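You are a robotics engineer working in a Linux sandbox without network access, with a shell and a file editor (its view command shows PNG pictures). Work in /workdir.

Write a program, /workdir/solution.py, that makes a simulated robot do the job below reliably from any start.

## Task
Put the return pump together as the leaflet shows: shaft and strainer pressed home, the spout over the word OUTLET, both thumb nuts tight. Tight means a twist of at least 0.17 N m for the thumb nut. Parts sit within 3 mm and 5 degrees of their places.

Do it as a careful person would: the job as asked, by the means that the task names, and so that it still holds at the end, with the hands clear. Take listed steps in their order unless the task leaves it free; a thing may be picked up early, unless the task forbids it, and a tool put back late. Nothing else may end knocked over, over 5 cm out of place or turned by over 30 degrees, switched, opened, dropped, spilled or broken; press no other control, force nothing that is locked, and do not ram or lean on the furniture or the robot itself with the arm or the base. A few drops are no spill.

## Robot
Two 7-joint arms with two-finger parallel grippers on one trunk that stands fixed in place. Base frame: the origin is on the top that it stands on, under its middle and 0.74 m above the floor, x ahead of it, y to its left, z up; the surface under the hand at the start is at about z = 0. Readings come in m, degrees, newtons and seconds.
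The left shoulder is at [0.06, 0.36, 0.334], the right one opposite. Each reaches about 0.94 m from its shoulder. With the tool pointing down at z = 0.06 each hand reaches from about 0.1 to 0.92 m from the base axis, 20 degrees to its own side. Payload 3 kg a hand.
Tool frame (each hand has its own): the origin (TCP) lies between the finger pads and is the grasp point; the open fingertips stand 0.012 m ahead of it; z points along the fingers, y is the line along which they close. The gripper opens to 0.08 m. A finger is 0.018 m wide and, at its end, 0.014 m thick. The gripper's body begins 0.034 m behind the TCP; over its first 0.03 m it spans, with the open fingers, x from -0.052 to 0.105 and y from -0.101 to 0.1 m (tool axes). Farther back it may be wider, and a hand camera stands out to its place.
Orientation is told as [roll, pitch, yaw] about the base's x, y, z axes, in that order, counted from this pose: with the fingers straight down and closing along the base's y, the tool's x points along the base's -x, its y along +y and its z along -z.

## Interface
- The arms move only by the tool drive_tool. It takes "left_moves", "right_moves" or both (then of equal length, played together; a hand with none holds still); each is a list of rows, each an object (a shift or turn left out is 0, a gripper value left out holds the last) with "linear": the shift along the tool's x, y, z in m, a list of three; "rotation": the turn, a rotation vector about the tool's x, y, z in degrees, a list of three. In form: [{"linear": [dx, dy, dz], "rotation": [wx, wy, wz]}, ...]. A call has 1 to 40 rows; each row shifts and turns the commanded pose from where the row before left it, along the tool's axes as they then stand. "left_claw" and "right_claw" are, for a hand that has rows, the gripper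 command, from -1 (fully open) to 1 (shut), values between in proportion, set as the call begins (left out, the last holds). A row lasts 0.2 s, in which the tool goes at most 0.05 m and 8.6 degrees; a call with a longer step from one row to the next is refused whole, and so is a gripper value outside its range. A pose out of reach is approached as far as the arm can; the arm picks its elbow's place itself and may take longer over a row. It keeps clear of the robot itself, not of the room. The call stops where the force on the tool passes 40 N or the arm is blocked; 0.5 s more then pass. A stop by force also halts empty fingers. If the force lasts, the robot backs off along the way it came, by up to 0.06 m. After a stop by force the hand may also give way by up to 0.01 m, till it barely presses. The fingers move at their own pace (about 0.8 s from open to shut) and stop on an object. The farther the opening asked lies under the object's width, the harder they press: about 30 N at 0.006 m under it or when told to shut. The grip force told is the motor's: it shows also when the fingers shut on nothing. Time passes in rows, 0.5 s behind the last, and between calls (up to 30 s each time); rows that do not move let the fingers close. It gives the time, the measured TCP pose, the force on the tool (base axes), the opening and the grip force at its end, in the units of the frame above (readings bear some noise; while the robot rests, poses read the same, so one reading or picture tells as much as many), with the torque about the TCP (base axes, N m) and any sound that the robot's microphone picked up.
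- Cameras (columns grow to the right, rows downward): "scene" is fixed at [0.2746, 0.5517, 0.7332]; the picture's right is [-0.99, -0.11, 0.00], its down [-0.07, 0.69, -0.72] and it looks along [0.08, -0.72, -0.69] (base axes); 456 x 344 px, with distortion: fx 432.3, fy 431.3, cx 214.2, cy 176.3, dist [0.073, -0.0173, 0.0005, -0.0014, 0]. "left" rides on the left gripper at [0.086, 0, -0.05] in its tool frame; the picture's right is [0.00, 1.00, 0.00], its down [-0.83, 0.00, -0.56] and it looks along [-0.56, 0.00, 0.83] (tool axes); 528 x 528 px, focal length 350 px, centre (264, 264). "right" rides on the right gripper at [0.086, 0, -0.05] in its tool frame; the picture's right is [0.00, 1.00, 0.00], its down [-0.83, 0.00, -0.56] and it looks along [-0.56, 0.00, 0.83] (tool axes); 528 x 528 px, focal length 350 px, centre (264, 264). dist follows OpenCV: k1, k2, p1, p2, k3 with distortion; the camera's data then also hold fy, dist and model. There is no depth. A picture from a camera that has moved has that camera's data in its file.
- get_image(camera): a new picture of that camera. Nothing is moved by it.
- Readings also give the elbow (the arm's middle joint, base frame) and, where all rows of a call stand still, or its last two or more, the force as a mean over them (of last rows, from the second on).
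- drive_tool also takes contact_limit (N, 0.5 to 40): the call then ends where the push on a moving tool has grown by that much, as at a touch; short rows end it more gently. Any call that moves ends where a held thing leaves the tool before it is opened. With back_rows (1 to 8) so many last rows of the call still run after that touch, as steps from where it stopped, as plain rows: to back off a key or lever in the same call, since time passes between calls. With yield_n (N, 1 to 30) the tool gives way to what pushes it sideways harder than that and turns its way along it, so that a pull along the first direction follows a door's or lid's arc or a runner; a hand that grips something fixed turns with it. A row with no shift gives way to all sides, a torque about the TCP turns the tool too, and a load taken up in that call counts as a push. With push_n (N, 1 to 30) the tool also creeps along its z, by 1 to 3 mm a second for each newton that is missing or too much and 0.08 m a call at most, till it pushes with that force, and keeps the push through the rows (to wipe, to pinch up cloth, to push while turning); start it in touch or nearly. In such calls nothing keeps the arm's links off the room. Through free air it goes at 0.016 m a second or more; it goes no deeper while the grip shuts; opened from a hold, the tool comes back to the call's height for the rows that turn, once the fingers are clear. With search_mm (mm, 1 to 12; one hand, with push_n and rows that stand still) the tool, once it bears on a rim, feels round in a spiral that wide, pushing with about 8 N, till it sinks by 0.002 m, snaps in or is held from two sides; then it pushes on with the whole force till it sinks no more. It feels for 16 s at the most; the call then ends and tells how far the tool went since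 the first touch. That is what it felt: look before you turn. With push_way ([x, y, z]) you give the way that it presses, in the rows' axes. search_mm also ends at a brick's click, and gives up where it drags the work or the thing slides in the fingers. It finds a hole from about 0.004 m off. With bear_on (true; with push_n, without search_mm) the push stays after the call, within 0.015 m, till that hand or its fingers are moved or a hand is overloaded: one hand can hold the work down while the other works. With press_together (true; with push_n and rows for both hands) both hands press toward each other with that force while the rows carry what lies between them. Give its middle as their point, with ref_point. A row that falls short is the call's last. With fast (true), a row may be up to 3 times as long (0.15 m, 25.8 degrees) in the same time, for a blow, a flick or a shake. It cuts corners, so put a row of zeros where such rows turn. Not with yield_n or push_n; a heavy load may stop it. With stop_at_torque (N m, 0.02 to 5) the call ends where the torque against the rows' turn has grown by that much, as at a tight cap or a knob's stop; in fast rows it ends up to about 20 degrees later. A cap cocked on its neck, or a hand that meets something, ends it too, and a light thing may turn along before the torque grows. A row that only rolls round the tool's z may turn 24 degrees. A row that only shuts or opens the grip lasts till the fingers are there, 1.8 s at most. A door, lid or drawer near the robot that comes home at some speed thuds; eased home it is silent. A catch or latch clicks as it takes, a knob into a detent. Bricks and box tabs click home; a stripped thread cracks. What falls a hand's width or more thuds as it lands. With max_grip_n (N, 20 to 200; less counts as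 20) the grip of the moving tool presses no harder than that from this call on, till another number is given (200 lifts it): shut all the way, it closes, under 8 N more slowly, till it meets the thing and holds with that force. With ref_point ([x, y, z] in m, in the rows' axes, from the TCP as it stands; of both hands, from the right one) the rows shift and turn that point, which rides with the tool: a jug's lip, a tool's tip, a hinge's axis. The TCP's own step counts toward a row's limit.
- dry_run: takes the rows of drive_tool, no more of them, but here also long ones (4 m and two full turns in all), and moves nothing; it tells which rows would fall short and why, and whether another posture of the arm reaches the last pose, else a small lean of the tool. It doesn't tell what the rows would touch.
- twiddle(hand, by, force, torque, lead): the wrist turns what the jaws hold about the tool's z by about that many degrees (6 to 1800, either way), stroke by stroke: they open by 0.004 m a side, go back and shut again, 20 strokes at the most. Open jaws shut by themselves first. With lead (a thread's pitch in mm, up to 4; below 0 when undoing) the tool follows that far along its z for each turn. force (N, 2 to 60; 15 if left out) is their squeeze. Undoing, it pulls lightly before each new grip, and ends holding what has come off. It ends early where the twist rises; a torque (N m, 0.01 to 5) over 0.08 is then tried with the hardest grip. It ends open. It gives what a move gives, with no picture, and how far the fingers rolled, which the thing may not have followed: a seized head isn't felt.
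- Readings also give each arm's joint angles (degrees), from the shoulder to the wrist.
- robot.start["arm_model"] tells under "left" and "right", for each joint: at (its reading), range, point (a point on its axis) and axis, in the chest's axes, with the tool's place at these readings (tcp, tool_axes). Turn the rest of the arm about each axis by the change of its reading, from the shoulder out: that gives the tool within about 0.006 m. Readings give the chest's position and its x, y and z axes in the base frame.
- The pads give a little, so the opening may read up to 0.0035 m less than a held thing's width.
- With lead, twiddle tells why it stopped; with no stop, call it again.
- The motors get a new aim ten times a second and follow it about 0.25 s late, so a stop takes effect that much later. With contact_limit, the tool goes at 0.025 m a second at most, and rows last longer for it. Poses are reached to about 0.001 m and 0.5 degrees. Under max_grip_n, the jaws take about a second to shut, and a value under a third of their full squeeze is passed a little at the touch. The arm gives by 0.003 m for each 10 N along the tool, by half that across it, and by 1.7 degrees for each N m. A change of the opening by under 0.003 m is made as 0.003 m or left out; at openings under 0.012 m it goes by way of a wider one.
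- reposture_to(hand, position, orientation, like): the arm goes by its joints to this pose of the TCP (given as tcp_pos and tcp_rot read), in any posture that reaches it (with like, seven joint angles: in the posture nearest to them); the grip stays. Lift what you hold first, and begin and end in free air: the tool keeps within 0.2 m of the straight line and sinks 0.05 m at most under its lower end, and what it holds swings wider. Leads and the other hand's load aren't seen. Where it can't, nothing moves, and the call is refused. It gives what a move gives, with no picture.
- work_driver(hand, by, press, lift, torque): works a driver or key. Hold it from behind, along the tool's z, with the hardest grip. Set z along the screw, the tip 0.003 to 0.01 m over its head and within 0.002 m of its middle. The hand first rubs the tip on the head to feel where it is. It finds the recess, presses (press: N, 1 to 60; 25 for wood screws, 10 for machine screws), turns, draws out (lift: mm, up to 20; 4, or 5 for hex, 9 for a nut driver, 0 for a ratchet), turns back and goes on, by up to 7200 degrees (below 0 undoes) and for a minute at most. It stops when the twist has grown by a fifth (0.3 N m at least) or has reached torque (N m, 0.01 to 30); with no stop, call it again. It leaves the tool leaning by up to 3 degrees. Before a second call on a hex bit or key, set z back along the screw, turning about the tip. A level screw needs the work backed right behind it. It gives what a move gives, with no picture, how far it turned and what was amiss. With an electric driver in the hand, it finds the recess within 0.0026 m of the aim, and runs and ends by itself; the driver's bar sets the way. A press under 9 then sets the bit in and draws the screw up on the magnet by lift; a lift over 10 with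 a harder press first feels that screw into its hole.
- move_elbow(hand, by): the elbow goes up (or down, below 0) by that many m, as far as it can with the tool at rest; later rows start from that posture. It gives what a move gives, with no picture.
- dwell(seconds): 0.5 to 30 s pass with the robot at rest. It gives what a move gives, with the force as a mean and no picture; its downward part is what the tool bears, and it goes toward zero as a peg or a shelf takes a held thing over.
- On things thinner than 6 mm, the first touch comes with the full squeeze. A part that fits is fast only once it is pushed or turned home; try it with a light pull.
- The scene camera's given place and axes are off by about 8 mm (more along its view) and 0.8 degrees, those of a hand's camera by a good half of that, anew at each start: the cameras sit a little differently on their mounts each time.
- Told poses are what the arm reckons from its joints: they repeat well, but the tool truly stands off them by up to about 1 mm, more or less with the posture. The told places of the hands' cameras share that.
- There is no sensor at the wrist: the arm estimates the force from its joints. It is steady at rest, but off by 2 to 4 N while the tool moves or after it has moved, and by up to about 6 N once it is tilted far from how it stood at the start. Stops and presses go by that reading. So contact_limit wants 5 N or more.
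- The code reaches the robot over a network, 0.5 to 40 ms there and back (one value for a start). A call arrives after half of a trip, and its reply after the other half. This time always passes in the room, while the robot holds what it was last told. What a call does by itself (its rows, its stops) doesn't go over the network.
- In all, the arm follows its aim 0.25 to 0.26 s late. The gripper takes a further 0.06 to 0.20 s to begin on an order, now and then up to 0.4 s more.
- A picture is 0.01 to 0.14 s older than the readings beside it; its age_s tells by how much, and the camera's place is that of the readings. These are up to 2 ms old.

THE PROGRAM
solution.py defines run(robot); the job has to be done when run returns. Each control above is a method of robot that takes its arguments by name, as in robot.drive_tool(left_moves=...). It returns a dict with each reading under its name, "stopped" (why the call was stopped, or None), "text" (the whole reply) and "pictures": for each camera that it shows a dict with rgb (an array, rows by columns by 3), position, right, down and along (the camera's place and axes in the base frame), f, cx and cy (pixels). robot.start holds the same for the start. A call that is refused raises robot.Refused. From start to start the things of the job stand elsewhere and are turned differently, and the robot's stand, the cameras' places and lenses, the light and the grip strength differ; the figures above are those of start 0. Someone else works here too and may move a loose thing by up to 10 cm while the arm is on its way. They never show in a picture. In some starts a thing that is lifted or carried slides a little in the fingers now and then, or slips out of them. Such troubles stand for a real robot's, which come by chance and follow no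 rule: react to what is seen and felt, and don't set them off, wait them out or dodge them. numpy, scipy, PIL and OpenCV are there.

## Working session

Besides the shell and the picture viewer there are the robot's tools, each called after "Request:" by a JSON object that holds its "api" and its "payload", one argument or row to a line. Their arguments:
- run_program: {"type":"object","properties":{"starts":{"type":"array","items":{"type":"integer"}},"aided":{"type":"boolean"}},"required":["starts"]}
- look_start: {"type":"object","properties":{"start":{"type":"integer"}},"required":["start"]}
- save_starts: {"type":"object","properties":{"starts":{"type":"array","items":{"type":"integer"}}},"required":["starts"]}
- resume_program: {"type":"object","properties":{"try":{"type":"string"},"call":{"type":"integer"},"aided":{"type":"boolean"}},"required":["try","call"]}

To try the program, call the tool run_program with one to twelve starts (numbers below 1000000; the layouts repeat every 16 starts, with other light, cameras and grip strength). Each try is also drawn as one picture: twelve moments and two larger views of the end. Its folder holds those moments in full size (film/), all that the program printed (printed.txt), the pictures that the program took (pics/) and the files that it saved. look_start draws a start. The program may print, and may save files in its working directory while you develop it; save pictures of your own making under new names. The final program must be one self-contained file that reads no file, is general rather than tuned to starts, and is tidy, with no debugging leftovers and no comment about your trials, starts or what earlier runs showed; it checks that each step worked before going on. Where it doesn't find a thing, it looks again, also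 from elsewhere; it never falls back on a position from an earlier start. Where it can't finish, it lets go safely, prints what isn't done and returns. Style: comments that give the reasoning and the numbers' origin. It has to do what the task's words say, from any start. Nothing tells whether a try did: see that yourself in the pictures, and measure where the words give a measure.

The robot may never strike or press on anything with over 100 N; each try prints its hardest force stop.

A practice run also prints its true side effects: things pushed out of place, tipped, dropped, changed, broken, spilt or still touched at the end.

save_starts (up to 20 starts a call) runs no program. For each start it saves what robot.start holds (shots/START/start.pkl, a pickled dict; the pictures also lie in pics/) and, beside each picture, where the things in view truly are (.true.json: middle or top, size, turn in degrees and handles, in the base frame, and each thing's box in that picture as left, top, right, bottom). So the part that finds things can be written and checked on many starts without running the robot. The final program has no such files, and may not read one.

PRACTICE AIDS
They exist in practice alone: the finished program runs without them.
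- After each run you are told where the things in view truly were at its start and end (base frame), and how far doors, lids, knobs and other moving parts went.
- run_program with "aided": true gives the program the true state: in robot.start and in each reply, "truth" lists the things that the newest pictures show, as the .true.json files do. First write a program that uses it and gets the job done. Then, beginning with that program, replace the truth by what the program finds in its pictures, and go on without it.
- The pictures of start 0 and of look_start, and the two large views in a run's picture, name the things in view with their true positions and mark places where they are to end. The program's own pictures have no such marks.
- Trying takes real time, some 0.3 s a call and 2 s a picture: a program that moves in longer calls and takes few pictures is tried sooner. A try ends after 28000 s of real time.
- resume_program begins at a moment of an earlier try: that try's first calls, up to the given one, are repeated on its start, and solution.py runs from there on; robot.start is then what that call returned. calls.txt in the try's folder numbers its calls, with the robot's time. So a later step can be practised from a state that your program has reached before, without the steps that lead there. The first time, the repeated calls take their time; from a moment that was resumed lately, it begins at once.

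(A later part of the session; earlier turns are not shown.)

```bash
cd /workdir && sed -n 861,1260p solution.py
```

```text
        step = self.sample(self.log, pixels - inside * normals) - self.sample(self.log, pixels + outside * normals)
        return np.clip((step * TONES[tones]).sum(-1), -1, 1)

    def edge_directions(self, pixels):
        """Edges of any colours as vectors of length up to 1, at twice their angle, so up and down count the same."""
        if self.slopes is None:
            dx, dy = cv2.Sobel(self.log, -1, 1, 0) / 8, cv2.Sobel(self.log, -1, 0, 1) / 8
            self.slopes = np.dstack([(dx * dx - dy * dy).sum(2), (2 * dx * dy).sum(2)])
            self.slopes /= (dx * dx + dy * dy).sum(2, keepdims=True) + 0.03 ** 2  # the grain stays under 0.03
        return self.sample(self.slopes, pixels)

    def edge_agreement(self, pixels, normals):
        """From -1 to 1: how plainly an edge runs along at these pixels; clutter averages 0."""
        x, y = normals.T
        return (self.edge_directions(pixels) * np.c_[x * x - y * y, 2 * x * y]).sum(-1)

    def edges_near(self, pixels, normals, tones, reach):
        """The offset along each normal to the likeliest edge, and how much to trust it."""
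        offsets = np.arange(-reach - 2, reach + 2.1, 0.5)
        line = pixels[:, None] + offsets[:, None] * normals[:, None]
        along = normals[:, None, ::-1] * (1, -1)
        colour = sum(self.sample(self.rgb, line + k * along) for k in (-1.2, 0, 1.2)) / 3
        slope = length(colour[:, 2:] - colour[:, :-2])
        before, peak, after = slope[:, 2:-4], slope[:, 3:-3], slope[:, 4:-2]
        step = np.log((colour[:, :-8] + 6) / (colour[:, 8:] + 6))
        agrees = np.clip((step * TONES[tones][:, None]).sum(-1), 0, 1)
        # White parts have shaded sides that may be darker than the background; marks go either way.
        agrees = np.maximum(agrees, np.where(tones == WHITE, 0.25, 0)[:, None])
        agrees[tones == NO_TONE] = 0.7
        trust = ((peak >= before) & (peak > after)) * agrees * peak ** 2 / (peak ** 2 + 9 ** 2)
        offsets = offsets[4:-4]
        rows, best = np.arange(len(pixels)), (trust * np.exp(-0.7 * (offsets / reach) ** 2)).argmax(1)
        before, peak, after = before[rows, best], peak[rows, best], after[rows, best]
        fraction = np.clip((after - before) / np.maximum(2 * (2 * peak - before - after), 1e-6), -0.5, 0.5)
        return offsets[best] + 0.5 * fraction, trust[rows, best]


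def fit(shape, where, views, spread, blockers=(), reaches=(6, 4, 3, 2, 2), axes=np.eye(3), mount=None, masks=None):
    """Move a shape until its outline lies on the edges in some pictures.

    spread: how far it may be off, as three shifts (m) and three turns (degrees) along the given axes.
    mount: a camera mount whose error is found along with it.
    Returns the pose and the share of its visible outline that has an edge under it.
    """
    # The mounts are told to be off by about 5 mm and half a degree.
    spread = np.r_[spread, np.array([0.005] * 3 + [0.5] * 3) * (mount is not None)]
    spread = np.maximum(spread, 1e-7) * np.tile([1, 1, 1] + [np.pi / 180] * 3, 2)
    middle = apply(where, shape.middle)
    masks = masks or [view.free(blockers, length(middle - view.eye[:3, 3])) for view in views]
    moved, support = np.zeros(12), 0.0
    for reach in reaches:
        slopes, offsets, trusts = [], [], []
        middle = apply(where, shape.middle)
        for view, mask in zip(views, masks):
            points, pixels, normals, tones = view.outline(shape, where, 3.0)
            seen = view.sample(mask, pixels) > 0.99
            if seen.sum() < 12:
                continue
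            points, pixels, normals, tones = points[seen], pixels[seen], normals[seen], tones[seen]
            offset, trust = view.edges_near(pixels, normals, tones, reach)
            # How far each edge moves in the picture as the shape, or the camera, shifts and turns.
            local = apply(inverse(view.eye), points)
            pull = np.c_[normals, -(normals * local[:, :2]).sum(1) / local[:, 2]] * view.focal / local[:, 2:]
            world = pull @ view.eye[:3, :3].T
            camera = -np.c_[pull, np.cross(local, pull)] * (view.mount is mount)
            slopes.append(np.c_[world @ axes, np.cross(points - middle, world) @ axes, camera])
            offsets.append(offset)
            trusts.append(trust)
        if not slopes:
            return where, 0.0
        slopes, offsets, trusts = np.vstack(slopes) * spread, np.concatenate(offsets), np.concatenate(trusts)
        step = np.zeros(12)
        for tolerance in np.geomspace(reach, max(0.6, reach / 4), 6):
            # Neighbouring edge points share their errors, so each counts as good to 2 px only.
            weights = trusts / (1 + ((offsets - slopes @ step) / tolerance) ** 2) ** 2 / 2 ** 2
            step = np.linalg.solve((slopes.T * weights) @ slopes + np.eye(12), slopes.T @ (weights * offsets) - moved)
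        support = np.mean((trusts > 0.12) & (np.abs(offsets - slopes @ step) < 1.2))
        moved += step
        step = step * spread
        about = pose(middle + axes @ step[:3], from_rotvec(np.degrees(axes @ step[3:6])))
        where = about @ pose(-middle) @ where
        if mount is not None:
            mount.error = mount.error @ pose(step[6:9], from_rotvec(np.degrees(step[9:])))
    return where, support


def match(shape, where, views, masks, shifts):
    """How well a shape's outline is borne out at each of some shifts, and how much of it is in view."""
    total, count = np.zeros(len(shifts)), np.zeros(len(shifts))
    for view, mask in zip(views, masks):
        if not view.sample(mask, view.project(apply(where, shape.corners[::3]) + shifts[::7, None])).any():
            continue
        points, _, normals, tones = view.outline(shape, where, 4.0)
        used = (tones != NO_TONE) | (not shape.by_tone)
        if used.any():
            pixels, normals = view.project(points[used] + shifts[:, None]), normals[used]
            seen = view.sample(mask, pixels)
            if shape.by_tone:
                plain = view.contrast(pixels, normals, tones[used])
            else:
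                plain = view.edge_agreement(pixels, normals)
            total += (seen * plain).mean(1)
            count += seen.mean(1)
    return total / np.maximum(count, 0.8), count


def grid(low, high, step):
    """Level points between two corners, as rows by columns by 3."""
    x, y = np.meshgrid(*[np.arange(a, b + step / 2, step) for a, b in zip(low, high)], indexing="ij")
    return np.dstack([x, y, 0 * x])


def best_matches(shape, guesses, views, masks, reach, step, count=1):
    """The best of some poses, each tried at all level shifts up to a reach; no two within three steps."""
    reach, found = np.broadcast_to(reach, 2), []
    shifts = grid(-reach, reach, step).reshape(-1, 3)
    batches = np.array_split(shifts, len(shifts) // 500 + 1)  # all at once would take too much memory
    scores = np.array([np.hstack([match(shape, where, views, masks, batch)[0] for batch in batches])
                       for where in guesses])
    for _ in range(count):
        guess, shift = np.unravel_index(scores.argmax(), scores.shape)
        found.append(shifted(guesses[guess], shifts[shift]))
        scores[:, length(shifts - shifts[shift]) < 3.1 * step] = -np.inf
    return found


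def patches(view, pixels, seen, tone, thickness):
    """How much a grid of pixels looks like patches of a tone, so many cells thick."""
    if tone == NO_TONE:
        # Where edges of different directions meet, something lies; straight edges and grain cancel.
        edges = view.edge_directions(pixels) * seen[..., None]
        edges *= length(edges)[..., None]
        return cv2.blur(length(edges), (thickness // 2,) * 2) - length(cv2.blur(edges, (thickness // 2,) * 2))
    # Colours count relative to the bench, which fills most of any picture; white and black have no hue.
    colour = view.sample(view.log, pixels)
    colour = cv2.blur(colour - np.median(colour[seen > 0], 0), (max(1, thickness // 4),) * 2)
    shade = colour @ TONES[tone] - 4 * np.ptp(colour, axis=2) * (tone in (WHITE, BLACK)) - (tone == ORANGE)
    # What is much thicker than the patch is background.
    shade = cv2.morphologyEx(np.maximum(shade, 0), cv2.MORPH_TOPHAT, np.ones((2 * thickness + 3,) * 2))
    return np.minimum(shade, 1.5)


def spots(views, masks, low, high, tone, height, thickness, extent):
    """Places, best first, where all pictures show a patch of this tone and size at this height."""
    cell = 1.5 * MM if tone == NO_TONE else 3 * MM
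    points = grid(low, high, cell) + EZ * height
    total, count = np.zeros((2,) + points.shape[:2], np.float32)
    for view, mask in zip(views, masks):
        pixels = view.project(points)
        seen = view.sample(mask, pixels)
        if (seen > 0).sum() >= 100:
            total, count = total + seen * patches(view, pixels, seen, tone, int(thickness / cell)), count + seen
    size = 2 * int(extent / 2 / cell) + 1
    disc = cv2.getStructuringElement(cv2.MORPH_ELLIPSE, (size, size)).astype(np.float32)
    score = cv2.GaussianBlur(cv2.filter2D(total / (count + 1), -1, disc / disc.sum()), (0, 0), size / 8)
    peaks = (score >= cv2.dilate(score, disc.astype(np.uint8))) & (score > max(0.15 * score.max(), 0.01))
    return points[peaks][np.argsort(-score[peaks])][:, :2]


# ------------------------------------------------------------------ the things of the job
# Sizes are in mm, measured in close pictures from several sides. A part's z axis points up once it
# is fitted, and its origin is the middle of its lower end. The word OUTLET is on the body's -y side.
DECK, COLLAR_TOP, STUD_TOP, STUD_X = 83.5, 90.0, 101.5, 46.0
BODY = Shape(Block(WOOD, (175.5, 123.2), 0, 10.4), Block(BLACK, (107.2, 77.1), 10.4, DECK),
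             Block(BLACK, (114.4, 77.1), 10.4, 80.3), Block(BLACK, (107.2, 82.5), 10.4, 80.3),
             Cylinder(BLACK, 47.1, 80, COLLAR_TOP),
             *[Cylinder(WHITE, 5.9, 80, STUD_TOP, (side * STUD_X, 0, 0)) for side in (1, -1)],
             marks=[(47.1, (0, 0, COLLAR_TOP)), (41.2, (0, 0, COLLAR_TOP)), (27, (0, 0, DECK))])
# The board that the shaft stands on, in a socket, and the ring lies on, across two rails.
HOLDER = Shape(Block(WOOD, (169.4, 79.4), 0, 9.9), Cylinder(WOOD, 20, 9, 28.5, (-57.7, 0, 0)),
               *[Block(WOOD, (75, 5), 9, 18.9, (35, side * 15, 0)) for side in (1, -1)])
SHAFT_ON_HOLDER, RING_ON_HOLDER = pose((-0.0577, 0, 0.0099)), pose((0.035, 0, 0.0189))
# The leaflet is an A3 sheet that leans back on a prop; its front is on the -y side.
LEAFLET = Shape(Block(PAPER, (420, 1), 0, 298, (0, -96, 0), turn(EX, -27.5)))
LEAFLET_CORNERS = np.array([(x, y, z) for x in (-0.21, 0.21) for y, z in ((-0.097, 0), (0.045, 0.267), (0.1, 0))])

SHAFT = Shape(Cylinder(WHITE, 6, 0, 82))
SHAFT_END = Shape(Cylinder(WHITE, 6, 81.5, 82))  # lit from above, a standing shaft is bright only here
IMPELLER = Shape(Cylinder(BLACK, 25.2, 0, 43.6), Cylinder(WHITE, 37.6, 43.6, 46), Cylinder(WHITE, 38, 60.6, 62),
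                 Cylinder(WHITE, 12.5, 46, 65), marks=[(22, (0, 0, 62)), (6.7, (0, 0, 65))],
                 ends=[Cylinder(SHADED, 34, 46, 60.6)])
RING = Shape(Torus(ORANGE, 52.2, 4.25, 2.1))
COVER = Shape(Cylinder(BLUE, 57.5, 0, 22), Cylinder(BLUE, 55, 20, 23.3), Cylinder(BLUE, 28.8, 20, 40),
              Cylinder(BLUE, 26.6, 20, 41.7), Block(BLUE, (113.5, 19.7), 0.2, 4.7),
              Cylinder(BLUE, 18, 20, 60.8, (0, 0, 10.8), turn(EX, 90)),
              marks=[(7.3, (STUD_X, 0, 4.7)), (7.3, (-STUD_X, 0, 4.7)), (21.7, (0, 0, 41.7))])
NUT = Shape(Cylinder(WHITE, 13.8, 0, 25), Cylinder(WHITE, 24.85, 24, 34.75), Cylinder(WHITE, 21.8, 25, 36.25),
            marks=[(21.8, (0, 0, 36.25))],
            ends=[Cylinder(SHADED, 13.8, -0.05, 0), Cylinder(BLACK, 7.1, -0.1, 0),
                  Cylinder(SHADED, 24.85, 23.95, 24), Cylinder(SHADED, 21.8, 36.25, 36.3)])
STRAINER = Shape(Cylinder(BLACK, 35.5, 0, 43.4))


def hull(shape, where):
    return [Convex.around(where @ solid.frame, solid.corners) for solid in shape.solids]


class Thing:
    """Something to be found on the bench.

    patch: the tone that gives it away, where on its axis that is, and how thick and long it looks (mm).
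    rests: the ways it can rest, each as its axis's angle from the vertical and the level under it (mm).
    """

    def __init__(self, name, shape, patch, rests=((0, 0),), is_round=False):
        self.name, self.shape, self.rests, self.is_round = name, shape, rests, is_round
        self.tone, (self.patch_at, self.thickness, self.extent) = patch[0], np.array(patch[1:]) * MM
        self.where, self.last_seen, self.last_axis = None, None, EZ

    @property
    def middle(self):
        return apply(self.where, self.shape.middle)

    @property
    def corners(self):
        return apply(self.where, self.shape.corners)

    def resting(self, xy, yaw, lean=0, level=0):
        """Its pose with the patch over a point and its axis leaning towards a yaw."""
        axes = turn(EZ, yaw) @ turn(EY, lean)
        return pose(np.r_[xy - axes[:2, 2] * self.patch_at, level * MM - (self.shape.corners @ axes[2]).min()], axes)


class Part(Thing):
    """A part of the pump.

    grip: how far up its axis the fingers take it, and how wide it is there (mm).
    levels: the height of its lower end where it first meets the pump, is plainly in, is let go, and ends (mm).
    """

    def __init__(self, name, shape, patch, rests, grip, levels, x=0.0):
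        super().__init__(name, shape, patch, rests, is_round=shape is not COVER)
        self.grip_at, self.width = np.array(grip) * MM
        self.meets, self.entered, self.released, self.seated = np.array(levels) * MM
        self.x, self.hull = x * MM, Convex.around(pose(), shape.corners)
        self.skin = np.vstack([apply(solid.frame, solid.corners * (1, 1, 0) + EZ * z)
                               for solid in shape.on_its_side.solids
                               for z in np.linspace(solid.corners[0, 2], solid.corners[-1, 2], 15)])
        self.snaps = shape in (SHAFT, STRAINER)
        self.placed = self.has_fallen = False

    def seat(self, level):
        """Its pose in the body's frame, with its lower end at a level."""
        return pose((self.x, 0, level))

    def spun(self, where):
        """The poses that are as good as this one: a round part may be turned about its axis."""
        return [where @ pose(axes=turn(EZ, spin)) for spin in range(0, 360 if self.is_round else 1, 30)]

    def look_alikes(self, where):
        """The poses that pass for this one in a picture that misses the cover's spout, or a lying nut's shank."""
        pivot, lying = apply(where, EZ * self.grip_at), abs(where[2, 2]) < 0.5
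        yaws = {COVER: [180], NUT: [90, 180, 270] * int(lying)}.get(self.shape, [])
        return [pose(pivot, turn(EZ, yaw)) @ pose(-pivot) @ where for yaw in yaws]

    def seats(self, body):
        """The poses in which it may be let go."""
        return self.spun(body @ self.seat(self.released))


def pump_parts():
    """The parts in the leaflet's order. A nut lies level on its head's rim, or sags onto its shank."""
    nut = NUT, (WHITE, 24, 26, 30), ((90, 0), (77, 0), (180, 0), (0, 0)), (30, 25), (102.8, 101.0, 99, 92.9)
    return [Part("shaft", SHAFT, (WHITE, 41, 6, 82), ((90, 0), (90, 10), (0, 0)), (78, 6), (43.5, 39, 29.5, 29.5)),
            Part("impeller", IMPELLER, (WHITE, 58, 38, 38), ((0, 0), (82, 0)), (62, 38), (111.5, 108.5, 41.6, 41)),
            Part("seal ring", RING, (ORANGE, 2, 5, 57), ((0, 19), (0, 0)), (2.1, 4.5), (113, 113, 113, 83.9)),
            Part("cover", COVER, (BLUE, 20, 58, 58), ((0, 0),), (38, 28.8), (STUD_TOP, 91, 88, 88)),
            Part("first thumb nut", *nut, x=-STUD_X), Part("second thumb nut", *nut, x=STUD_X),
            Part("strainer", STRAINER, (BLACK, 21.7, 36, 40), ((90, 0), (0, 0)), (32, 35.5), (129.7, 125, 116, 116))]


def end_for_end(shape, where):
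    """The pose of a plain cylinder that looks the same, with its ends exchanged."""
    return where @ pose(2 * shape.middle, turn(EX, 180))


def slots_last(where, views):
    """The strainer's pose with the smooth sleeve at its origin and the slotted half beyond."""
    poses, stripes, radius = (where, end_for_end(STRAINER, where)), np.zeros(2), STRAINER.solids[0].radius
    for view, (k, candidate) in itertools.product(views, enumerate(poses)):
        eye = apply(inverse(candidate), view.eye[:3, 3]) - STRAINER.middle
        arc = turn(EZ, heading(eye) + np.arange(-40, 41, 5)) @ EX * radius
        pixels = view.project(apply(candidate, arc[:, None] + np.arange(32, 39)[:, None] * EZ * MM))
        # Round the slots the shade ripples by 0.4 or more, round the sleeve by under 0.05; a hidden end may be either.
        shade, shown = view.sample(view.log, pixels).mean((1, 2)), view.sample(view.free(), pixels).min() > 0
        ripple = np.abs(np.diff(shade, 2)).mean() if shown else 0.12
        stripes[k] += ripple * max(0, length(eye[:2]) - 2 * radius) / length(eye) ** 3
    return poses[int(stripes[1] > 1.01 * stripes[0])]


def level_axes(where):
    """Upright axes whose x points the way that a pose leans."""
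    return turn(EZ, heading(where[:3, 2] if abs(where[2, 2]) < 0.9 else where[:3, 0]))


def clearest(views, masks, point, count):
    """The nearest of the views that show a point, and their masks."""
    shown = [(view, mask) for view, mask in zip(views, masks) if view.sample(mask, view.project(point[None])) > 0]
    shown.sort(key=lambda pair: length(pair[0].eye[:3, 3] - point))
    return [view for view, _ in shown[:count]], [mask for _, mask in shown[:count]]


def rated_fit(shape, where, views, spread, blockers=(), axes=np.eye(3)):
    """Fit a shape from a good guess; gives its pose and how plainly it shows there, up to 1."""
    reach = np.clip(max(spread[:3]) / max(view.pixel_size(where[:3, 3]) for view in views), 4, 12)
    where, support = fit(shape, where, views, spread, blockers, (reach, reach * 0.7, 4, 3, 2), axes)
    masks = [view.free(blockers, length(where[:3, 3] - view.eye[:3, 3])) for view in views]
    contrast, shown = match(shape, where, views, masks, np.zeros((1, 3)))
    return where, np.sqrt(max(contrast[0], 0) * support * min(1, shown[0] / 0.6))


def plainest(fits):
    """The best of some (pose, score) pairs."""
    return max(fits, key=lambda pair: pair[1])


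def settle(thing, shape, where, views, blockers, slack=4 * MM):
    """The same for a thing at rest, which keeps its height and can only turn in some ways."""
    lying = abs(where[2, 2]) < 0.9
    spread = [slack, slack, 0.5 * MM, 0, 3 * (lying and len(views) > 1), 8 if lying or not thing.is_round else 0]
    return rated_fit(shape, where, views, spread, blockers, level_axes(where))


def search(thing, views, low, high, blockers, by_tone=True, rests=None):
    """The poses within a rectangle at which a thing shows in some views, the plainest first."""
    shape, tone = (thing.shape, thing.tone) if by_tone else (thing.shape.by_edges(), NO_TONE)
    masks = [view.free(blockers) for view in views]
    found, places = [], {}
    for lean, level in rests or thing.rests:
        sample = thing.resting(np.zeros(2), 0, lean, level)
        height = round(apply(sample, EZ * thing.patch_at)[2], 2)
        if height not in places:
            places[height] = spots(views, masks, low, high, tone, height, thing.thickness, thing.extent)
        for xy in places[height][:6]:
            point = np.r_[xy, height]
            near, _ = clearest(views, masks, point, 3)
            if not near:
                continue
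            # Guesses are tried on pixels so large that the thing only just shows.
            pixel = max(1.4 * MM, min(thing.thickness / 4, thing.extent / 22))
            small = [view.coarse(int(np.clip(pixel / view.pixel_size(point) + 0.3, 1, 8))) for view in near]
            radius = length(apply(sample, shape.corners)[:, :2]).max()
            turns = 1 if thing.is_round and lean % 180 == 0 else int(2 * np.pi * radius / (4 * pixel))
            guesses = [thing.resting(xy, yaw, lean, level) for yaw in np.arange(turns) * 360 / turns]
            small_masks = [view.free(blockers, length(point - view.eye[:3, 3])) for view in small]
            reach = thing.extent / (4 if by_tone else 2.5)
            where = best_matches(shape, guesses, small, small_masks, reach, 1.2 * pixel)[0]
            found.append(settle(thing, shape, where, near, blockers, 3 * pixel))
    return sorted(found, key=lambda pair: -pair[1])


# ------------------------------------------------------------------ choosing a hand and a grip
STAND_OFF = 0.06  # from this far before a grip, the hand's camera has the part in the middle of its picture
TIPS = np.array([[0.009, 0, 0.012], [-0.009, 0, 0.012]])  # the corners of the fingertips
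# Costs of a plan: up to EASY no joint, obstacle or lean is near its limit; beyond HOPELESS it is not tried.
EASY, HOPELESS = 6.0, 16.0
SWEEP = 100.0  # degrees, of all joints together, that a plain carry across the bench takes
# A way to take a part: the pose of the point between the pads, the part's width there, how far below that
# point the fingertips may reach, an extra cost, and how far behind that point the TCP stays.
Grip = collections.namedtuple("Grip", "pinch width depth cost back", defaults=[0.0])
# Rough grips: the tool's spin, its lean (beyond 50 degrees the gripper's back meets the bench) and its roll, the place
# along the part from -1 to 1, how far the part is beside the fingers' middle, and whether only their tips take it.
ROUGH_WAYS = list(itertools.product(range(0, 360, 15), (-50, -25, 0, 25, 50), [0], (0, -0.7, 0.7), (0, -0.01, 0.01),
                                    (0, 1)))
ROUGH_RANGE = (0, -55, -15, -0.92, -0.027, 0), (360, 55, 15, 0.92, 0.027, 1)


def grip(height, tilt=0.0, spin=0.0):
    """A tool pose in a part's frame: the TCP on its axis, the fingers leaning about their closing line."""
    return pose(EZ * height, turn(EZ, spin) @ POINTING_DOWN @ turn(EY, tilt))


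def centring_grips(part, where):
    """The grips that centre a part at rest between the pads; leaning ones reach no deeper than a straight one."""
    lying = abs(where[2, 2]) < 0.9
    tools = [where @ grip(part.grip_at, tilt, spin) for tilt in range(-180, 180, 15)
             for spin in range(0, 360, 180 if lying else 30)]
    return [Grip(tool, part.width, np.inf if lying else 0.012, 0) for tool in tools
            if angle_between(tool[:3, 2], -EZ) < (62 if lying else 47)]


def pinches(ring, where):
    """Squeezed from outside the ring gives way, so it is pinched by its wall, 5 mm from the fingertips."""
    walls = [where @ grip(ring.grip_at, 0, spin) @ pose(EY * side * RING.solids[0].radius)
             for spin in range(0, 360, 15) for side in (1, -1)]
    return [Grip(wall @ pose(axes=turn(EY, tilt)), ring.width, 0.008, 0, back=0.007)
            for wall in walls for tilt in range(-45, 46, 15)]


def rough_grips(part, where, ways):
    """Grips to get a part that is not upright out of a corner; it may twist, or be raked in, as they close."""
    if where[2, 2] > 0.9 or part.shape in (RING, COVER):
        return []
    skin, found = apply(where, part.skin), []
    for spin, tilt, roll, along, aside, shallow in ways:
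        axes = level_axes(where) @ turn(EZ, spin) @ POINTING_DOWN @ turn(EY, tilt) @ turn(EX, roll)
        lengthwise = abs(axes[:, 1] @ where[:3, 2]) > 0.6
        if lengthwise and (abs(along) > 0.5 or part.shape is STRAINER):
            continue  # a finger would go into the strainer's open end, and carry it off
        point = apply(where, part.shape.middle * (1 + along))
```

```bash
cd /workdir && sed -n 1261,1660p solution.py
```

```text
        local = (skin - point) @ axes
        between_pads = local[np.abs(local[:, 0]) < 0.011, 1]
        width = np.ptp(between_pads) + 2 * abs(aside)
        centre = point + axes[:, 1] * ((between_pads.min() + between_pads.max()) / 2 + aside)
        cost = 1 + 3 * abs(np.sin(np.radians(2 * spin))) + abs(along) + min(200 * abs(aside), 2.5) + round(shallow)
        if width < OPEN - 0.012:
            found.append(Grip(pose(centre, axes), width, 5 * MM if round(shallow) else np.inf, cost))
    return found


def lean_cost(tool, lying):
    """A part that lies has to be turned upright, so leaning by 45 degrees at both ends is normal for it."""
    return (angle_between(tool[:3, 2], -EZ) / (60 if lying else 45)) ** 2


def lifted(tool, part, held, level):
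    """The tool pose raised until the part in it, and the fingers, are at least at this level."""
    lowest = min(apply(tool @ inverse(held), part.shape.corners)[:, 2].min(), tool[2, 3] - 0.02)
    return shifted(tool, EZ * max(0.0, level - lowest))


class Plan:
    """One hand takes a part where it has a certain width, and brings it to a target pose."""

    def __init__(self, cost, hand=None, held=None, width=0.0):
        self.cost, self.hand, self.width = cost, hand, width
        self.target, self.is_relay, self.troubles, self.sink = None, False, 0, 0.0
        self.held = held  # the tool's pose in the part's frame
        self.joints = None  # the posture in which the part sets out
        # Wide enough for some millimetres of error; inside the ring there is less room.
        self.opening = min(OPEN, width + (0.012 if width < 0.005 else 0.018))

    def by(self, hand):
        plan = copy.copy(self)
        plan.hand = hand
        return plan


class Planner(Mover):
    def __init__(self, robot):
        super().__init__(robot)
        self.costs = {}  # of the ways weighed for the present choice

    def misses(self, hand, tool):
        """How much speaks against a pose of this hand: it has not worked out before, or much the same one has not."""
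        gaps = [apart(failed, tool) for who, failed in self.setbacks if who == hand]
        return (sum(distance < 4 * MM and angle < 6 for distance, angle in gaps)
                + min(2, sum(distance < 0.03 and angle < 25 for distance, angle in gaps)))

    def options(self, part, where, grips=None):
        """Plans that begin with these grips, each raised until the fingers clear the bench, boards and rails."""
        grips = (pinches if part.shape is RING else centring_grips)(part, where) if grips is None else grips
        corners, plans = apply(where, part.shape.corners), []
        supports = [piece for piece in self.pieces([part.name])
                    if piece.top < max(corners[:, 2].min(), 0) + 0.012 and piece.distance(corners).min() < 0.04]
        for pinch, width, depth, cost, back in grips:
            tool, plan = pinch @ pose((0, 0, -back)), Plan(cost, width=width)
            tips = apply(tool, TIPS)[:, 2].min()
            fingers = apply(tool, np.vstack([finger_skin(plan.opening), finger_skin(width)]))
            raised = max(0, pinch[2, 3] - depth - tips, 0.5 * MM - fingers[:, 2].min())
            for piece in supports:
                over = piece.distance(fingers * (1, 1, 0) + EZ * (piece.top - MM)) < 0.5 * MM
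                raised = max(raised, piece.top + 0.5 * MM - fingers[over, 2].min(initial=1))
            plan.held = inverse(where) @ shifted(tool, EZ * raised)
            bite = pinch[2, 3] - tips - raised - abs(tool[2, 1]) * part.width / 2  # of the higher finger
            if bite > MM and part.hull.distance(apply(plan.held, HAND_SKIN)).min() > 4 * MM:
                # With little of the pads below the part's middle, the fingers are to feel for what is under it.
                plan.sink = 3 * MM if bite < 4 * MM else 0.0
                plan.cost += lean_cost(tool, abs(where[2, 2]) < 0.9) * (1 + shortfall(bite, 6 * MM) * 4)
                plan.cost += 3 * shortfall(bite, 6 * MM)
                plans += [plan.by(hand) for hand in HANDS]
        return plans

    def way_to_grip(self, tool):
        """Free air, stand-off and grip."""
        stand_off = tool @ pose((0, 0, -STAND_OFF))
        return [shifted(stand_off, EZ * max(0.03, TRAVEL_FLOOR + 0.05 - stand_off[2, 3])), stand_off, tool]

    def way_to_target(self, part, plan, target):
        """Free air and target."""
        tool = target @ plan.held
        beneath = [piece.top + 0.028 for piece in self.pieces([part.name])
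                   if piece.distance(target[:3, 3] * (1, 1, 0) + EZ * (piece.top - MM)) < 0.05]
        return [lifted(tool, part, plan.held, max([self.floor(plan.hand)] + beneath)), tool]

    def way_cost(self, hand, part, way, opening):
        """The cost of a way, and the posture at its beginning."""
        key = hand, len(way), opening, (way[-1].round(3) + 0.0).tobytes()
        if key not in self.costs:
            tools = [way[-2]] + [shifted(way[-1], EZ * rise) for rise in (2 * MM, 0.04)]
            room = min(self.hand_room(tool, opening, [part.name]) for tool in tools)
            cost, joints = self.best_posture(hand, way, start=READY) if room > 1.5 * MM else (np.inf, None)
            self.costs[key] = cost + 2 * shortfall(room, 0.012) + 2 * self.misses(hand, way[-1]), joints
        return self.costs[key]

    def plan_target(self, part, taken, targets, best):
        """A better plan than the best so far, with this grip and one of some target poses, or else that one."""
        for target in targets:
            tool = target @ taken.held
            cost = taken.cost + lean_cost(tool, abs(taken.held[2, 2]) < 0.8)
            if cost + 0.4 < best.cost and angle_between(tool[:3, 2], -EZ) < 65:
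                more, joints = self.way_cost(taken.hand, part, self.way_to_target(part, taken, target),
                                             taken.width + 0.008)
                # Where the posture has to change much on the way, the part is swung high and wide.
                cost += more + (0 if joints is None else np.clip(length(joints - taken.joints) / SWEEP - 1, 0, 2))
                if cost < best.cost:
                    best = copy.copy(taken)
                    best.cost, best.target = cost, target
        return best

    def plan(self, part, where, options, targets, worst):
        """The cheapest of some grips with one of some target poses, if one costs less than the worst."""
        best = Plan(worst)
        for taken in sorted(map(copy.copy, options), key=lambda plan: plan.cost):
            downward = any(angle_between((target @ taken.held)[:3, 2], -EZ) < 65 for target in targets)
            if downward and taken.cost + 1.0 < best.cost:
                cost, taken.joints = self.way_cost(taken.hand, part, self.way_to_grip(where @ taken.held),
                                                   taken.opening)
                taken.cost += cost
                best = self.plan_target(part, taken, targets, best)
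        return best if best.hand else None

    def free_places(self, part, near, count):
        """Places on the bench, well inside its edges and reach, with room all round; the nearest first."""
        points = grid((0.2, -0.33), (0.44, 0.33), 0.03).reshape(-1, 3) + EZ * 0.009
        room = np.min([piece.distance(points) for piece in self.pieces([part.name]) + TRUNK], 0)
        cost = length(points - near) + 3 * np.clip(0.11 - room, 0, None)
        places = []
        for point in points[room > 0.05][cost[room > 0.05].argsort()]:
            if all(length(point[:2] - place) > 0.1 for place in places):
                places.append(point[:2])
        return places[:count]

    def relay(self, part, options, seats, best, bearable):
        """A plan to lay a part where it can be taken at a bearable cost, if that beats the best plan, or else that."""
        # Setting a part down needs no precision, so an awkward grip counts for less there.
        worst = best.cost - 2.5 if best else HOPELESS
        # What lies is laid down again, and the rest as it was at first.
        upright = part.where[2, 2]
        lean = next((lean for lean, _ in part.rests if lean % 180 and abs(upright) < 0.9), part.rests[0][0])
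        for count, place in enumerate(self.free_places(part, part.middle, 7)):
            for yaw in range(0, 360 if lean or not part.is_round else 1, 45):
                rest = part.resting(place, yaw, lean)
                onward = self.plan(part, rest, self.options(part, rest), seats, min(worst, bearable))
                # A hand cannot lean enough to lay down what stands on its head, but it can tip it past its balance.
                laid = part.resting(place, yaw, 125) if upright < -0.9 else rest
                targets = part.spun(laid) if abs(upright) > 0.9 else [laid]
                relay = onward and self.plan(part, part.where, options, targets,
                                             min(HOPELESS, (worst - onward.cost) * 3))
                if relay:
                    best, worst, relay.is_relay = relay, onward.cost + relay.cost / 3, True
            if worst < EASY - 1 or (best and count >= 2):  # farther places are only for want of any other
                break
        return best

    def choose(self, part, seats):
        """Straight to its seat if that goes well; else first aside, and in a tight corner with any grip that fits."""
        self.costs, options = {}, self.options(part, part.where)
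        best = self.plan(part, part.where, options, seats, HOPELESS)
        if best and best.cost < EASY:
            return best
        for ways, bearable in ((ROUGH_WAYS, EASY), (self.random.uniform(*ROUGH_RANGE, (6000, 6)), 2 * EASY)):
            options += self.options(part, part.where, rough_grips(part, part.where, ways))
            best = self.relay(part, options, seats, best, bearable)
            if best:
                break
        return best


# ------------------------------------------------------------------ finding everything
# What of the robot itself could be taken for a part: the trunk, and the plates under the arms.
ROBOT_BLOCKERS = [box_skin(low, high, 1) for low, high in (
    ((-0.065, -0.052, 0), (0.045, 0.052, 0.08)), ((-0.135, -0.035, 0.07), (0.075, 0.035, 0.115)),
    ((-0.14, -0.022, 0.1), (0.01, 0.022, 0.5)),
    ((-0.1, 0.26, 0), (0.085, 0.46, 0.02)), ((-0.1, -0.46, 0), (0.085, -0.26, 0.02)))]
SPHERE = unit(np.array([n for n in itertools.product((-1, 0, 1), repeat=3) if any(n)], float))
BENCH = (-0.05, -0.75), (0.78, 0.75)  # as far as the hands can work
# Views of the left hand that cover its half of the bench from 0.5 m: place, azimuths and elevation.
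ANY_AZIMUTH = range(0, 360, 30)
SURVEY = [((0.2, 0.62), ANY_AZIMUTH, 90), ((0.32, 0.38), ANY_AZIMUTH, 90), ((0.5, 0.15), (-30, 0, 30), 62),
          ((0.34, 0.1), ANY_AZIMUTH, 90), ((0.14, -0.12), (180,), 75)]
FAR_END = (0.45, 0.15, -0.15, -0.45)  # places along the wall, where only what has rolled away gets to
# True things mostly score 0.7 to 1 in settle(); other things of their colour mostly stay under 0.55.
SURE, PLAIN = 0.7, 0.55
# On its seat a part scores 0.7 or more; the pump's own round edges can lend an absent one 0.5.
SEATED = 0.62


class Watcher(Planner):
    """Knows where the things are, and looks again where they no longer are."""

    def __init__(self, robot):
        super().__init__(robot)
        self.mounts = {hand: Mount() for hand in HANDS}
        self.body = Thing("pump body", BODY, (BLACK, 70, 80, 90))
        self.holder = Thing("holder", HOLDER, (WOOD, 10, 80, 100))
        self.parts = pump_parts()
        self.shaft, self.impeller, self.ring, self.cover, *self.nuts, self.strainer = self.parts
        self.leaflet = None
        # Until the leaflet is found, it may stand anywhere ahead.
        self.obstacles["leaflet"] = [Convex.box(pose(), (0.3, -0.6, 0), (0.8, 0.6, 0.27))]

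    def picture(self, hand):
        picture = self.call("get_image", camera=hand)["pictures"][hand]
        limbs = [apply(self.tool(other(hand)), points)
                 for points in HAND_BOXES + np.split(finger_skin(self.gap(other(hand))), 2)]
        for arm, shown in ((hand, BALL_LINK <= 3), (other(hand), ~BALL_IS_HAND)):
            centres = self.arms[arm].balls(self.joints(arm))[0]
            limbs += [centre + 1.05 * radius * SPHERE for centre, radius in zip(centres[shown], BALL_RADIUS[shown])]
        return View(picture, self.mounts[hand], self.tool(hand), self.gap(hand), limbs)

    def look(self, target, distance, directions, hands=HANDS):
        """A picture of a point from the handiest of some (azimuth, elevation) directions; None if there is none."""
        options = []
        for hand, (azimuth, elevation) in itertools.product(hands, directions):
            tool = viewpoint(target, distance, azimuth, elevation)
            if self.hand_room(tool, OPEN) > 0.02:
                options.append((*self.best_posture(hand, [tool]), hand, tool))
        roomy = (option for option in sorted(options, key=lambda option: option[0]) if option[0] < 6
                 and self.arm_room(option[2], option[1], True, self.parked(other(option[2]), option[3][:3, 3])) > 0.02)
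        for _, joints, hand, tool in itertools.islice(roomy, 3):
            try:
                self.make_way(hand, tool[:3, 3])
                self.travel(hand, joints)
            except Trouble:
                continue
            self.fingers(hand, OPEN)
            return self.picture(hand)
        return None

    def note(self, thing, where):
        thing.where = where
        self.obstacles.pop(thing.name, None)
        if where is not None:
            self.obstacles[thing.name] = hull(thing.shape, where)
            thing.last_seen, thing.last_axis = thing.middle, where[:3, 2]

    def blockers(self, *but, above=0.0):
        """Corner points of everything else that is known to rise above a level, and may hide a thing or pass for it."""
        known = [[apply(thing.where @ solid.frame, solid.corners) for solid in thing.shape.solids]
                 for thing in [self.body, self.holder] + self.parts if thing.where is not None and thing not in but]
        known = [[corners for corners in solids if corners[:, 2].max() > above] for solids in known]
        leaflet = [] if self.leaflet is None else [apply(self.leaflet, LEAFLET_CORNERS)]
        return [np.vstack(solids) for solids in known if solids] + ROBOT_BLOCKERS + leaflet

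    # -- the first look round

    def survey(self, turned):
        """Pictures of the whole bench, one by one; None for a place that no camera gets to see."""
        for hand, side in zip(HANDS, (1, -1)):
            for (x, y), azimuths, elevation in SURVEY:
                target = np.r_[turn(EZ, turned)[:2, :2] @ (0.04, 0) + (x - 0.04, side * y), 0]
                yield self.look(target, 0.52, [(azimuth, elevation) for azimuth in azimuths], [hand])

    def find_leaflet(self, views, coarseness, error):
        """It faces the robot, give or take 45 degrees. As an obstacle it is widened by what the fit may be off."""
        small, views = ([view.coarse(factor) for view in views] for factor in (4, coarseness))
        guesses = [pose((0.56, 0, 0), turn(EZ, yaw)) for yaw in range(-135, -44, 5)]
        # Shifted along its length it still matches above, below and at a printed picture, so rivals are compared.
        rivals = best_matches(LEAFLET, guesses, small, [view.free() for view in small], (0.18, 0.42), 0.012, count=5)
        rivals += [] if self.leaflet is None else [self.leaflet]
        where, score = plainest(rated_fit(LEAFLET, rival, views, [0.02, 0.02, 0, 0, 0, 5]) for rival in rivals)
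        if score > 0.4:  # in a glaring picture it stands out little from the bench
            self.leaflet = where
            corners = LEAFLET_CORNERS + np.sign(LEAFLET_CORNERS) * error
            self.obstacles["leaflet"] = [Convex.around(where, corners, [(0, -0.267, 0.142), (0, 0.267, 0.055)])]
        if self.leaflet is None:
            raise Trouble("the leaflet was not found")

    def find_body(self, views):
        """The body, and each camera's mount from how the body looks in its different views."""
        for mount in self.mounts.values():
            mount.forget()
        small, blockers = [view.coarse(3) for view in views], self.blockers(self.body)
        masks = [view.free(blockers) for view in small]
        # Until the mounts are known the pictures disagree, so each is judged on its own.
        found = [settle(self.body, BODY, where, [view], blockers, 0.012)
                 for where, _ in search(self.body, small, *BENCH, blockers)[:4]
                 for view in clearest(small, masks, apply(where, BODY.middle), 3)[0]]
        if not found or plainest(found)[1] < PLAIN:
            raise Trouble("the pump body was not found")
        self.note(self.body, plainest(found)[0])
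        for hand in HANDS:
            own = [view for view in views if view.mount is self.mounts[hand]]
            self.calibrate(hand, own, (9, 7, 5, 4, 3, 2))
            # Views from all round separate the camera's offset from the body's place.
            for side in (45, 135, 225, 315):
                view = self.look(apply(self.body.where, EZ * 0.07), 0.21,
                                 itertools.product((side - 30, side, side + 30), (55, 70)), [hand])
                own += [view] if view else []
                views += [view] if view else []
            self.calibrate(hand, own, (9, 7, 5, 4, 3, 2, 2))
            self.mounts[hand].known = True
        where, support = fit(BODY, self.body.where, views, [2 * MM] * 3 + [0, 0, 1], self.blockers(self.body))
        if support < 0.5:
            raise Trouble("the pictures of the pump body do not agree")
        self.note(self.body, self.outlet_side(where, views))

    def calibrate(self, hand, views, reaches):
        where, _ = fit(BODY, self.body.where, views, [5 * MM, 5 * MM, 1 * MM, 0, 0, 2], self.blockers(self.body),
                       reaches, mount=self.mounts[hand])
        self.note(self.body, where)

    def outlet_side(self, where, views):
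        """Turn the body's frame so that the white lettering on its black deck is on the -y side."""
        word = grid((-0.014, -0.0375), (0.014, -0.0325), 0.5 * MM).reshape(-1, 3) + EZ * DECK * MM
        frames = where, where @ pose(axes=turn(EZ, 180))
        mottled = np.zeros(2)
        for view in views:
            pixels = view.project(np.array([apply(frame, word) for frame in frames]))
            if view.sample(view.free(), pixels).min() > 0:
                mottled += view.sample(view.log, pixels).mean(2).std(1)
        if mottled.max() < 2 * mottled.min() or mottled.max() == 0:
            raise Trouble("the word OUTLET was not found")
        return frames[mottled.argmax()]

    def find_bearings(self):
        """Survey the bench until the leaflet and the body show, each time from other places; gives the pictures."""
        views = []
        for turned in (0, 120, 240):
            views += filter(None, self.survey(turned))
            try:
                self.find_leaflet(views, 4, 0.01)
                self.find_body(views)
                return views
            except Trouble as trouble:
                print(f"Looking again: {trouble}")
        raise Trouble("the work place was not made out")

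    def look_round(self):
        for hand in HANDS:
            self.glide(hand, shifted(self.tool(hand), EZ * max(0, 0.42 - self.tool(hand)[2, 3])))
        views = self.find_bearings()
        self.find_leaflet(views, 2, 4 * MM)  # once more, now that the mounts are known
        # Plain colours first: what is known is masked, and cannot be taken for the white nuts.
        for part in [self.shaft, self.ring, self.cover, self.impeller, self.strainer] + self.nuts:
            self.spot(part, views, *BENCH)

    # -- loose parts

    def spot_holder(self, views, low, high):
        """The board alone looks much the same from both ends; the shaft and the ring tell them apart."""
        blockers = self.blockers(self.holder, self.shaft, self.ring)
        found = search(self.holder, views, np.array(low) - 0.06, np.array(high) + 0.06, blockers)
        if not found or found[0][1] < PLAIN:
            return
        ends = [found[0][0] @ pose(axes=turn(EZ, yaw)) for yaw in (0, 180)]
        if self.holder.where is not None and self.shaft.placed:
            return self.note(self.holder, min(ends, key=lambda end: apart(end, self.holder.where)[1]))
        laden = joined((HOLDER, pose()), (SHAFT_END, SHAFT_ON_HOLDER), (RING, RING_ON_HOLDER))
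        fits = [rated_fit(laden, end, views, [2 * MM, 2 * MM, 0.3 * MM, 0, 0, 2], blockers) for end in ends]
        self.note(self.holder, plainest(fits)[0])

    def round_about(self, part, where):
        """The blockers for a part in this pose; one that has fallen may lie on a board or on the deck."""
        if part.has_fallen:
            return self.blockers(part, above=apply(where, part.shape.corners)[:, 2].min() + 0.024)
        return self.blockers(part, *([self.holder, self.ring] if part in (self.shaft, self.ring) else []))

    def refit_in_socket(self, where, views):
        """The shaft stands straight in its holder's socket; once jolted, it leans there by up to 4 degrees."""
        shape = SHAFT.among(HOLDER, inverse(where) @ self.holder.where, by_tone=False)
        blockers = self.blockers(self.shaft, self.holder, self.ring)
        best = rated_fit(shape, where, views, [2 * MM, 2 * MM, 0.3 * MM, 0, 0, 0], blockers)
        if best[1] < 0.85:
            for yaw, lean in [(0, 0)] + [(yaw, 4) for yaw in range(0, 360, 30)]:
                guess = pose(where[:3, 3], turn(turn(EZ, yaw) @ EX, lean) @ turn(EZ, heading(where[:3, 0])))
                leaning, score = rated_fit(shape, guess, views, [MM, MM, 0.3 * MM, 1, 1, 0], blockers)
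                best = plainest([best, (leaning, score - 0.1)])
        return best

    def refit(self, part, where, views):
        """A part's pose and score from a good guess."""
        if part is self.shaft and where[2, 2] > 0.9 and self.holder.where is not None:
            return self.refit_in_socket(where, views)
        blockers = self.round_about(part, where)
        fits = [settle(part, part.shape, where, views, blockers)]
        if not part.is_round and fits[0][1] < 0.8:
            fits += [settle(part, part.shape, where @ pose(axes=turn(EZ, yaw)), views, blockers)
                     for yaw in (-12, -6, 6, 12)]
        if part.has_fallen:
            fits.append(settle(part, part.shape.by_edges(), where, views, blockers))
        if part in self.nuts and abs(where[2, 2]) < 0.5 and apply(where, NUT.corners)[:, 2].min() < 4 * MM:
            # It may have sagged since it was last seen; taken for level, it would hang askew in the fingers.
            for lean, _ in part.rests[:2]:
                rest = part.resting(apply(where, EZ * part.patch_at)[:2], heading(where[:3, 2]), lean)
                rest, score = settle(part, NUT, rest, views, blockers)
                fits.append((rest, score - 0.08))
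        for alike in part.look_alikes(plainest(fits)[0]):
            alike, score = settle(part, part.shape, alike, views, blockers)
            fits.append((alike, score - 0.05))
        where, score = plainest(fits)
        return slots_last(where, views) if part is self.strainer else where, score

    def accept(self, part, where, views):
        """Note a part that was found. A round one may be given any spin, so it gets the one that suits its grips."""
        if part is self.strainer:
            where = slots_last(where, views)
        if part is self.shaft and where[2, 2] < 0.9 and where[:3, 2] @ part.last_axis < 0:
            where = end_for_end(SHAFT, where)  # its ends look alike, but it most likely points as it did before
```

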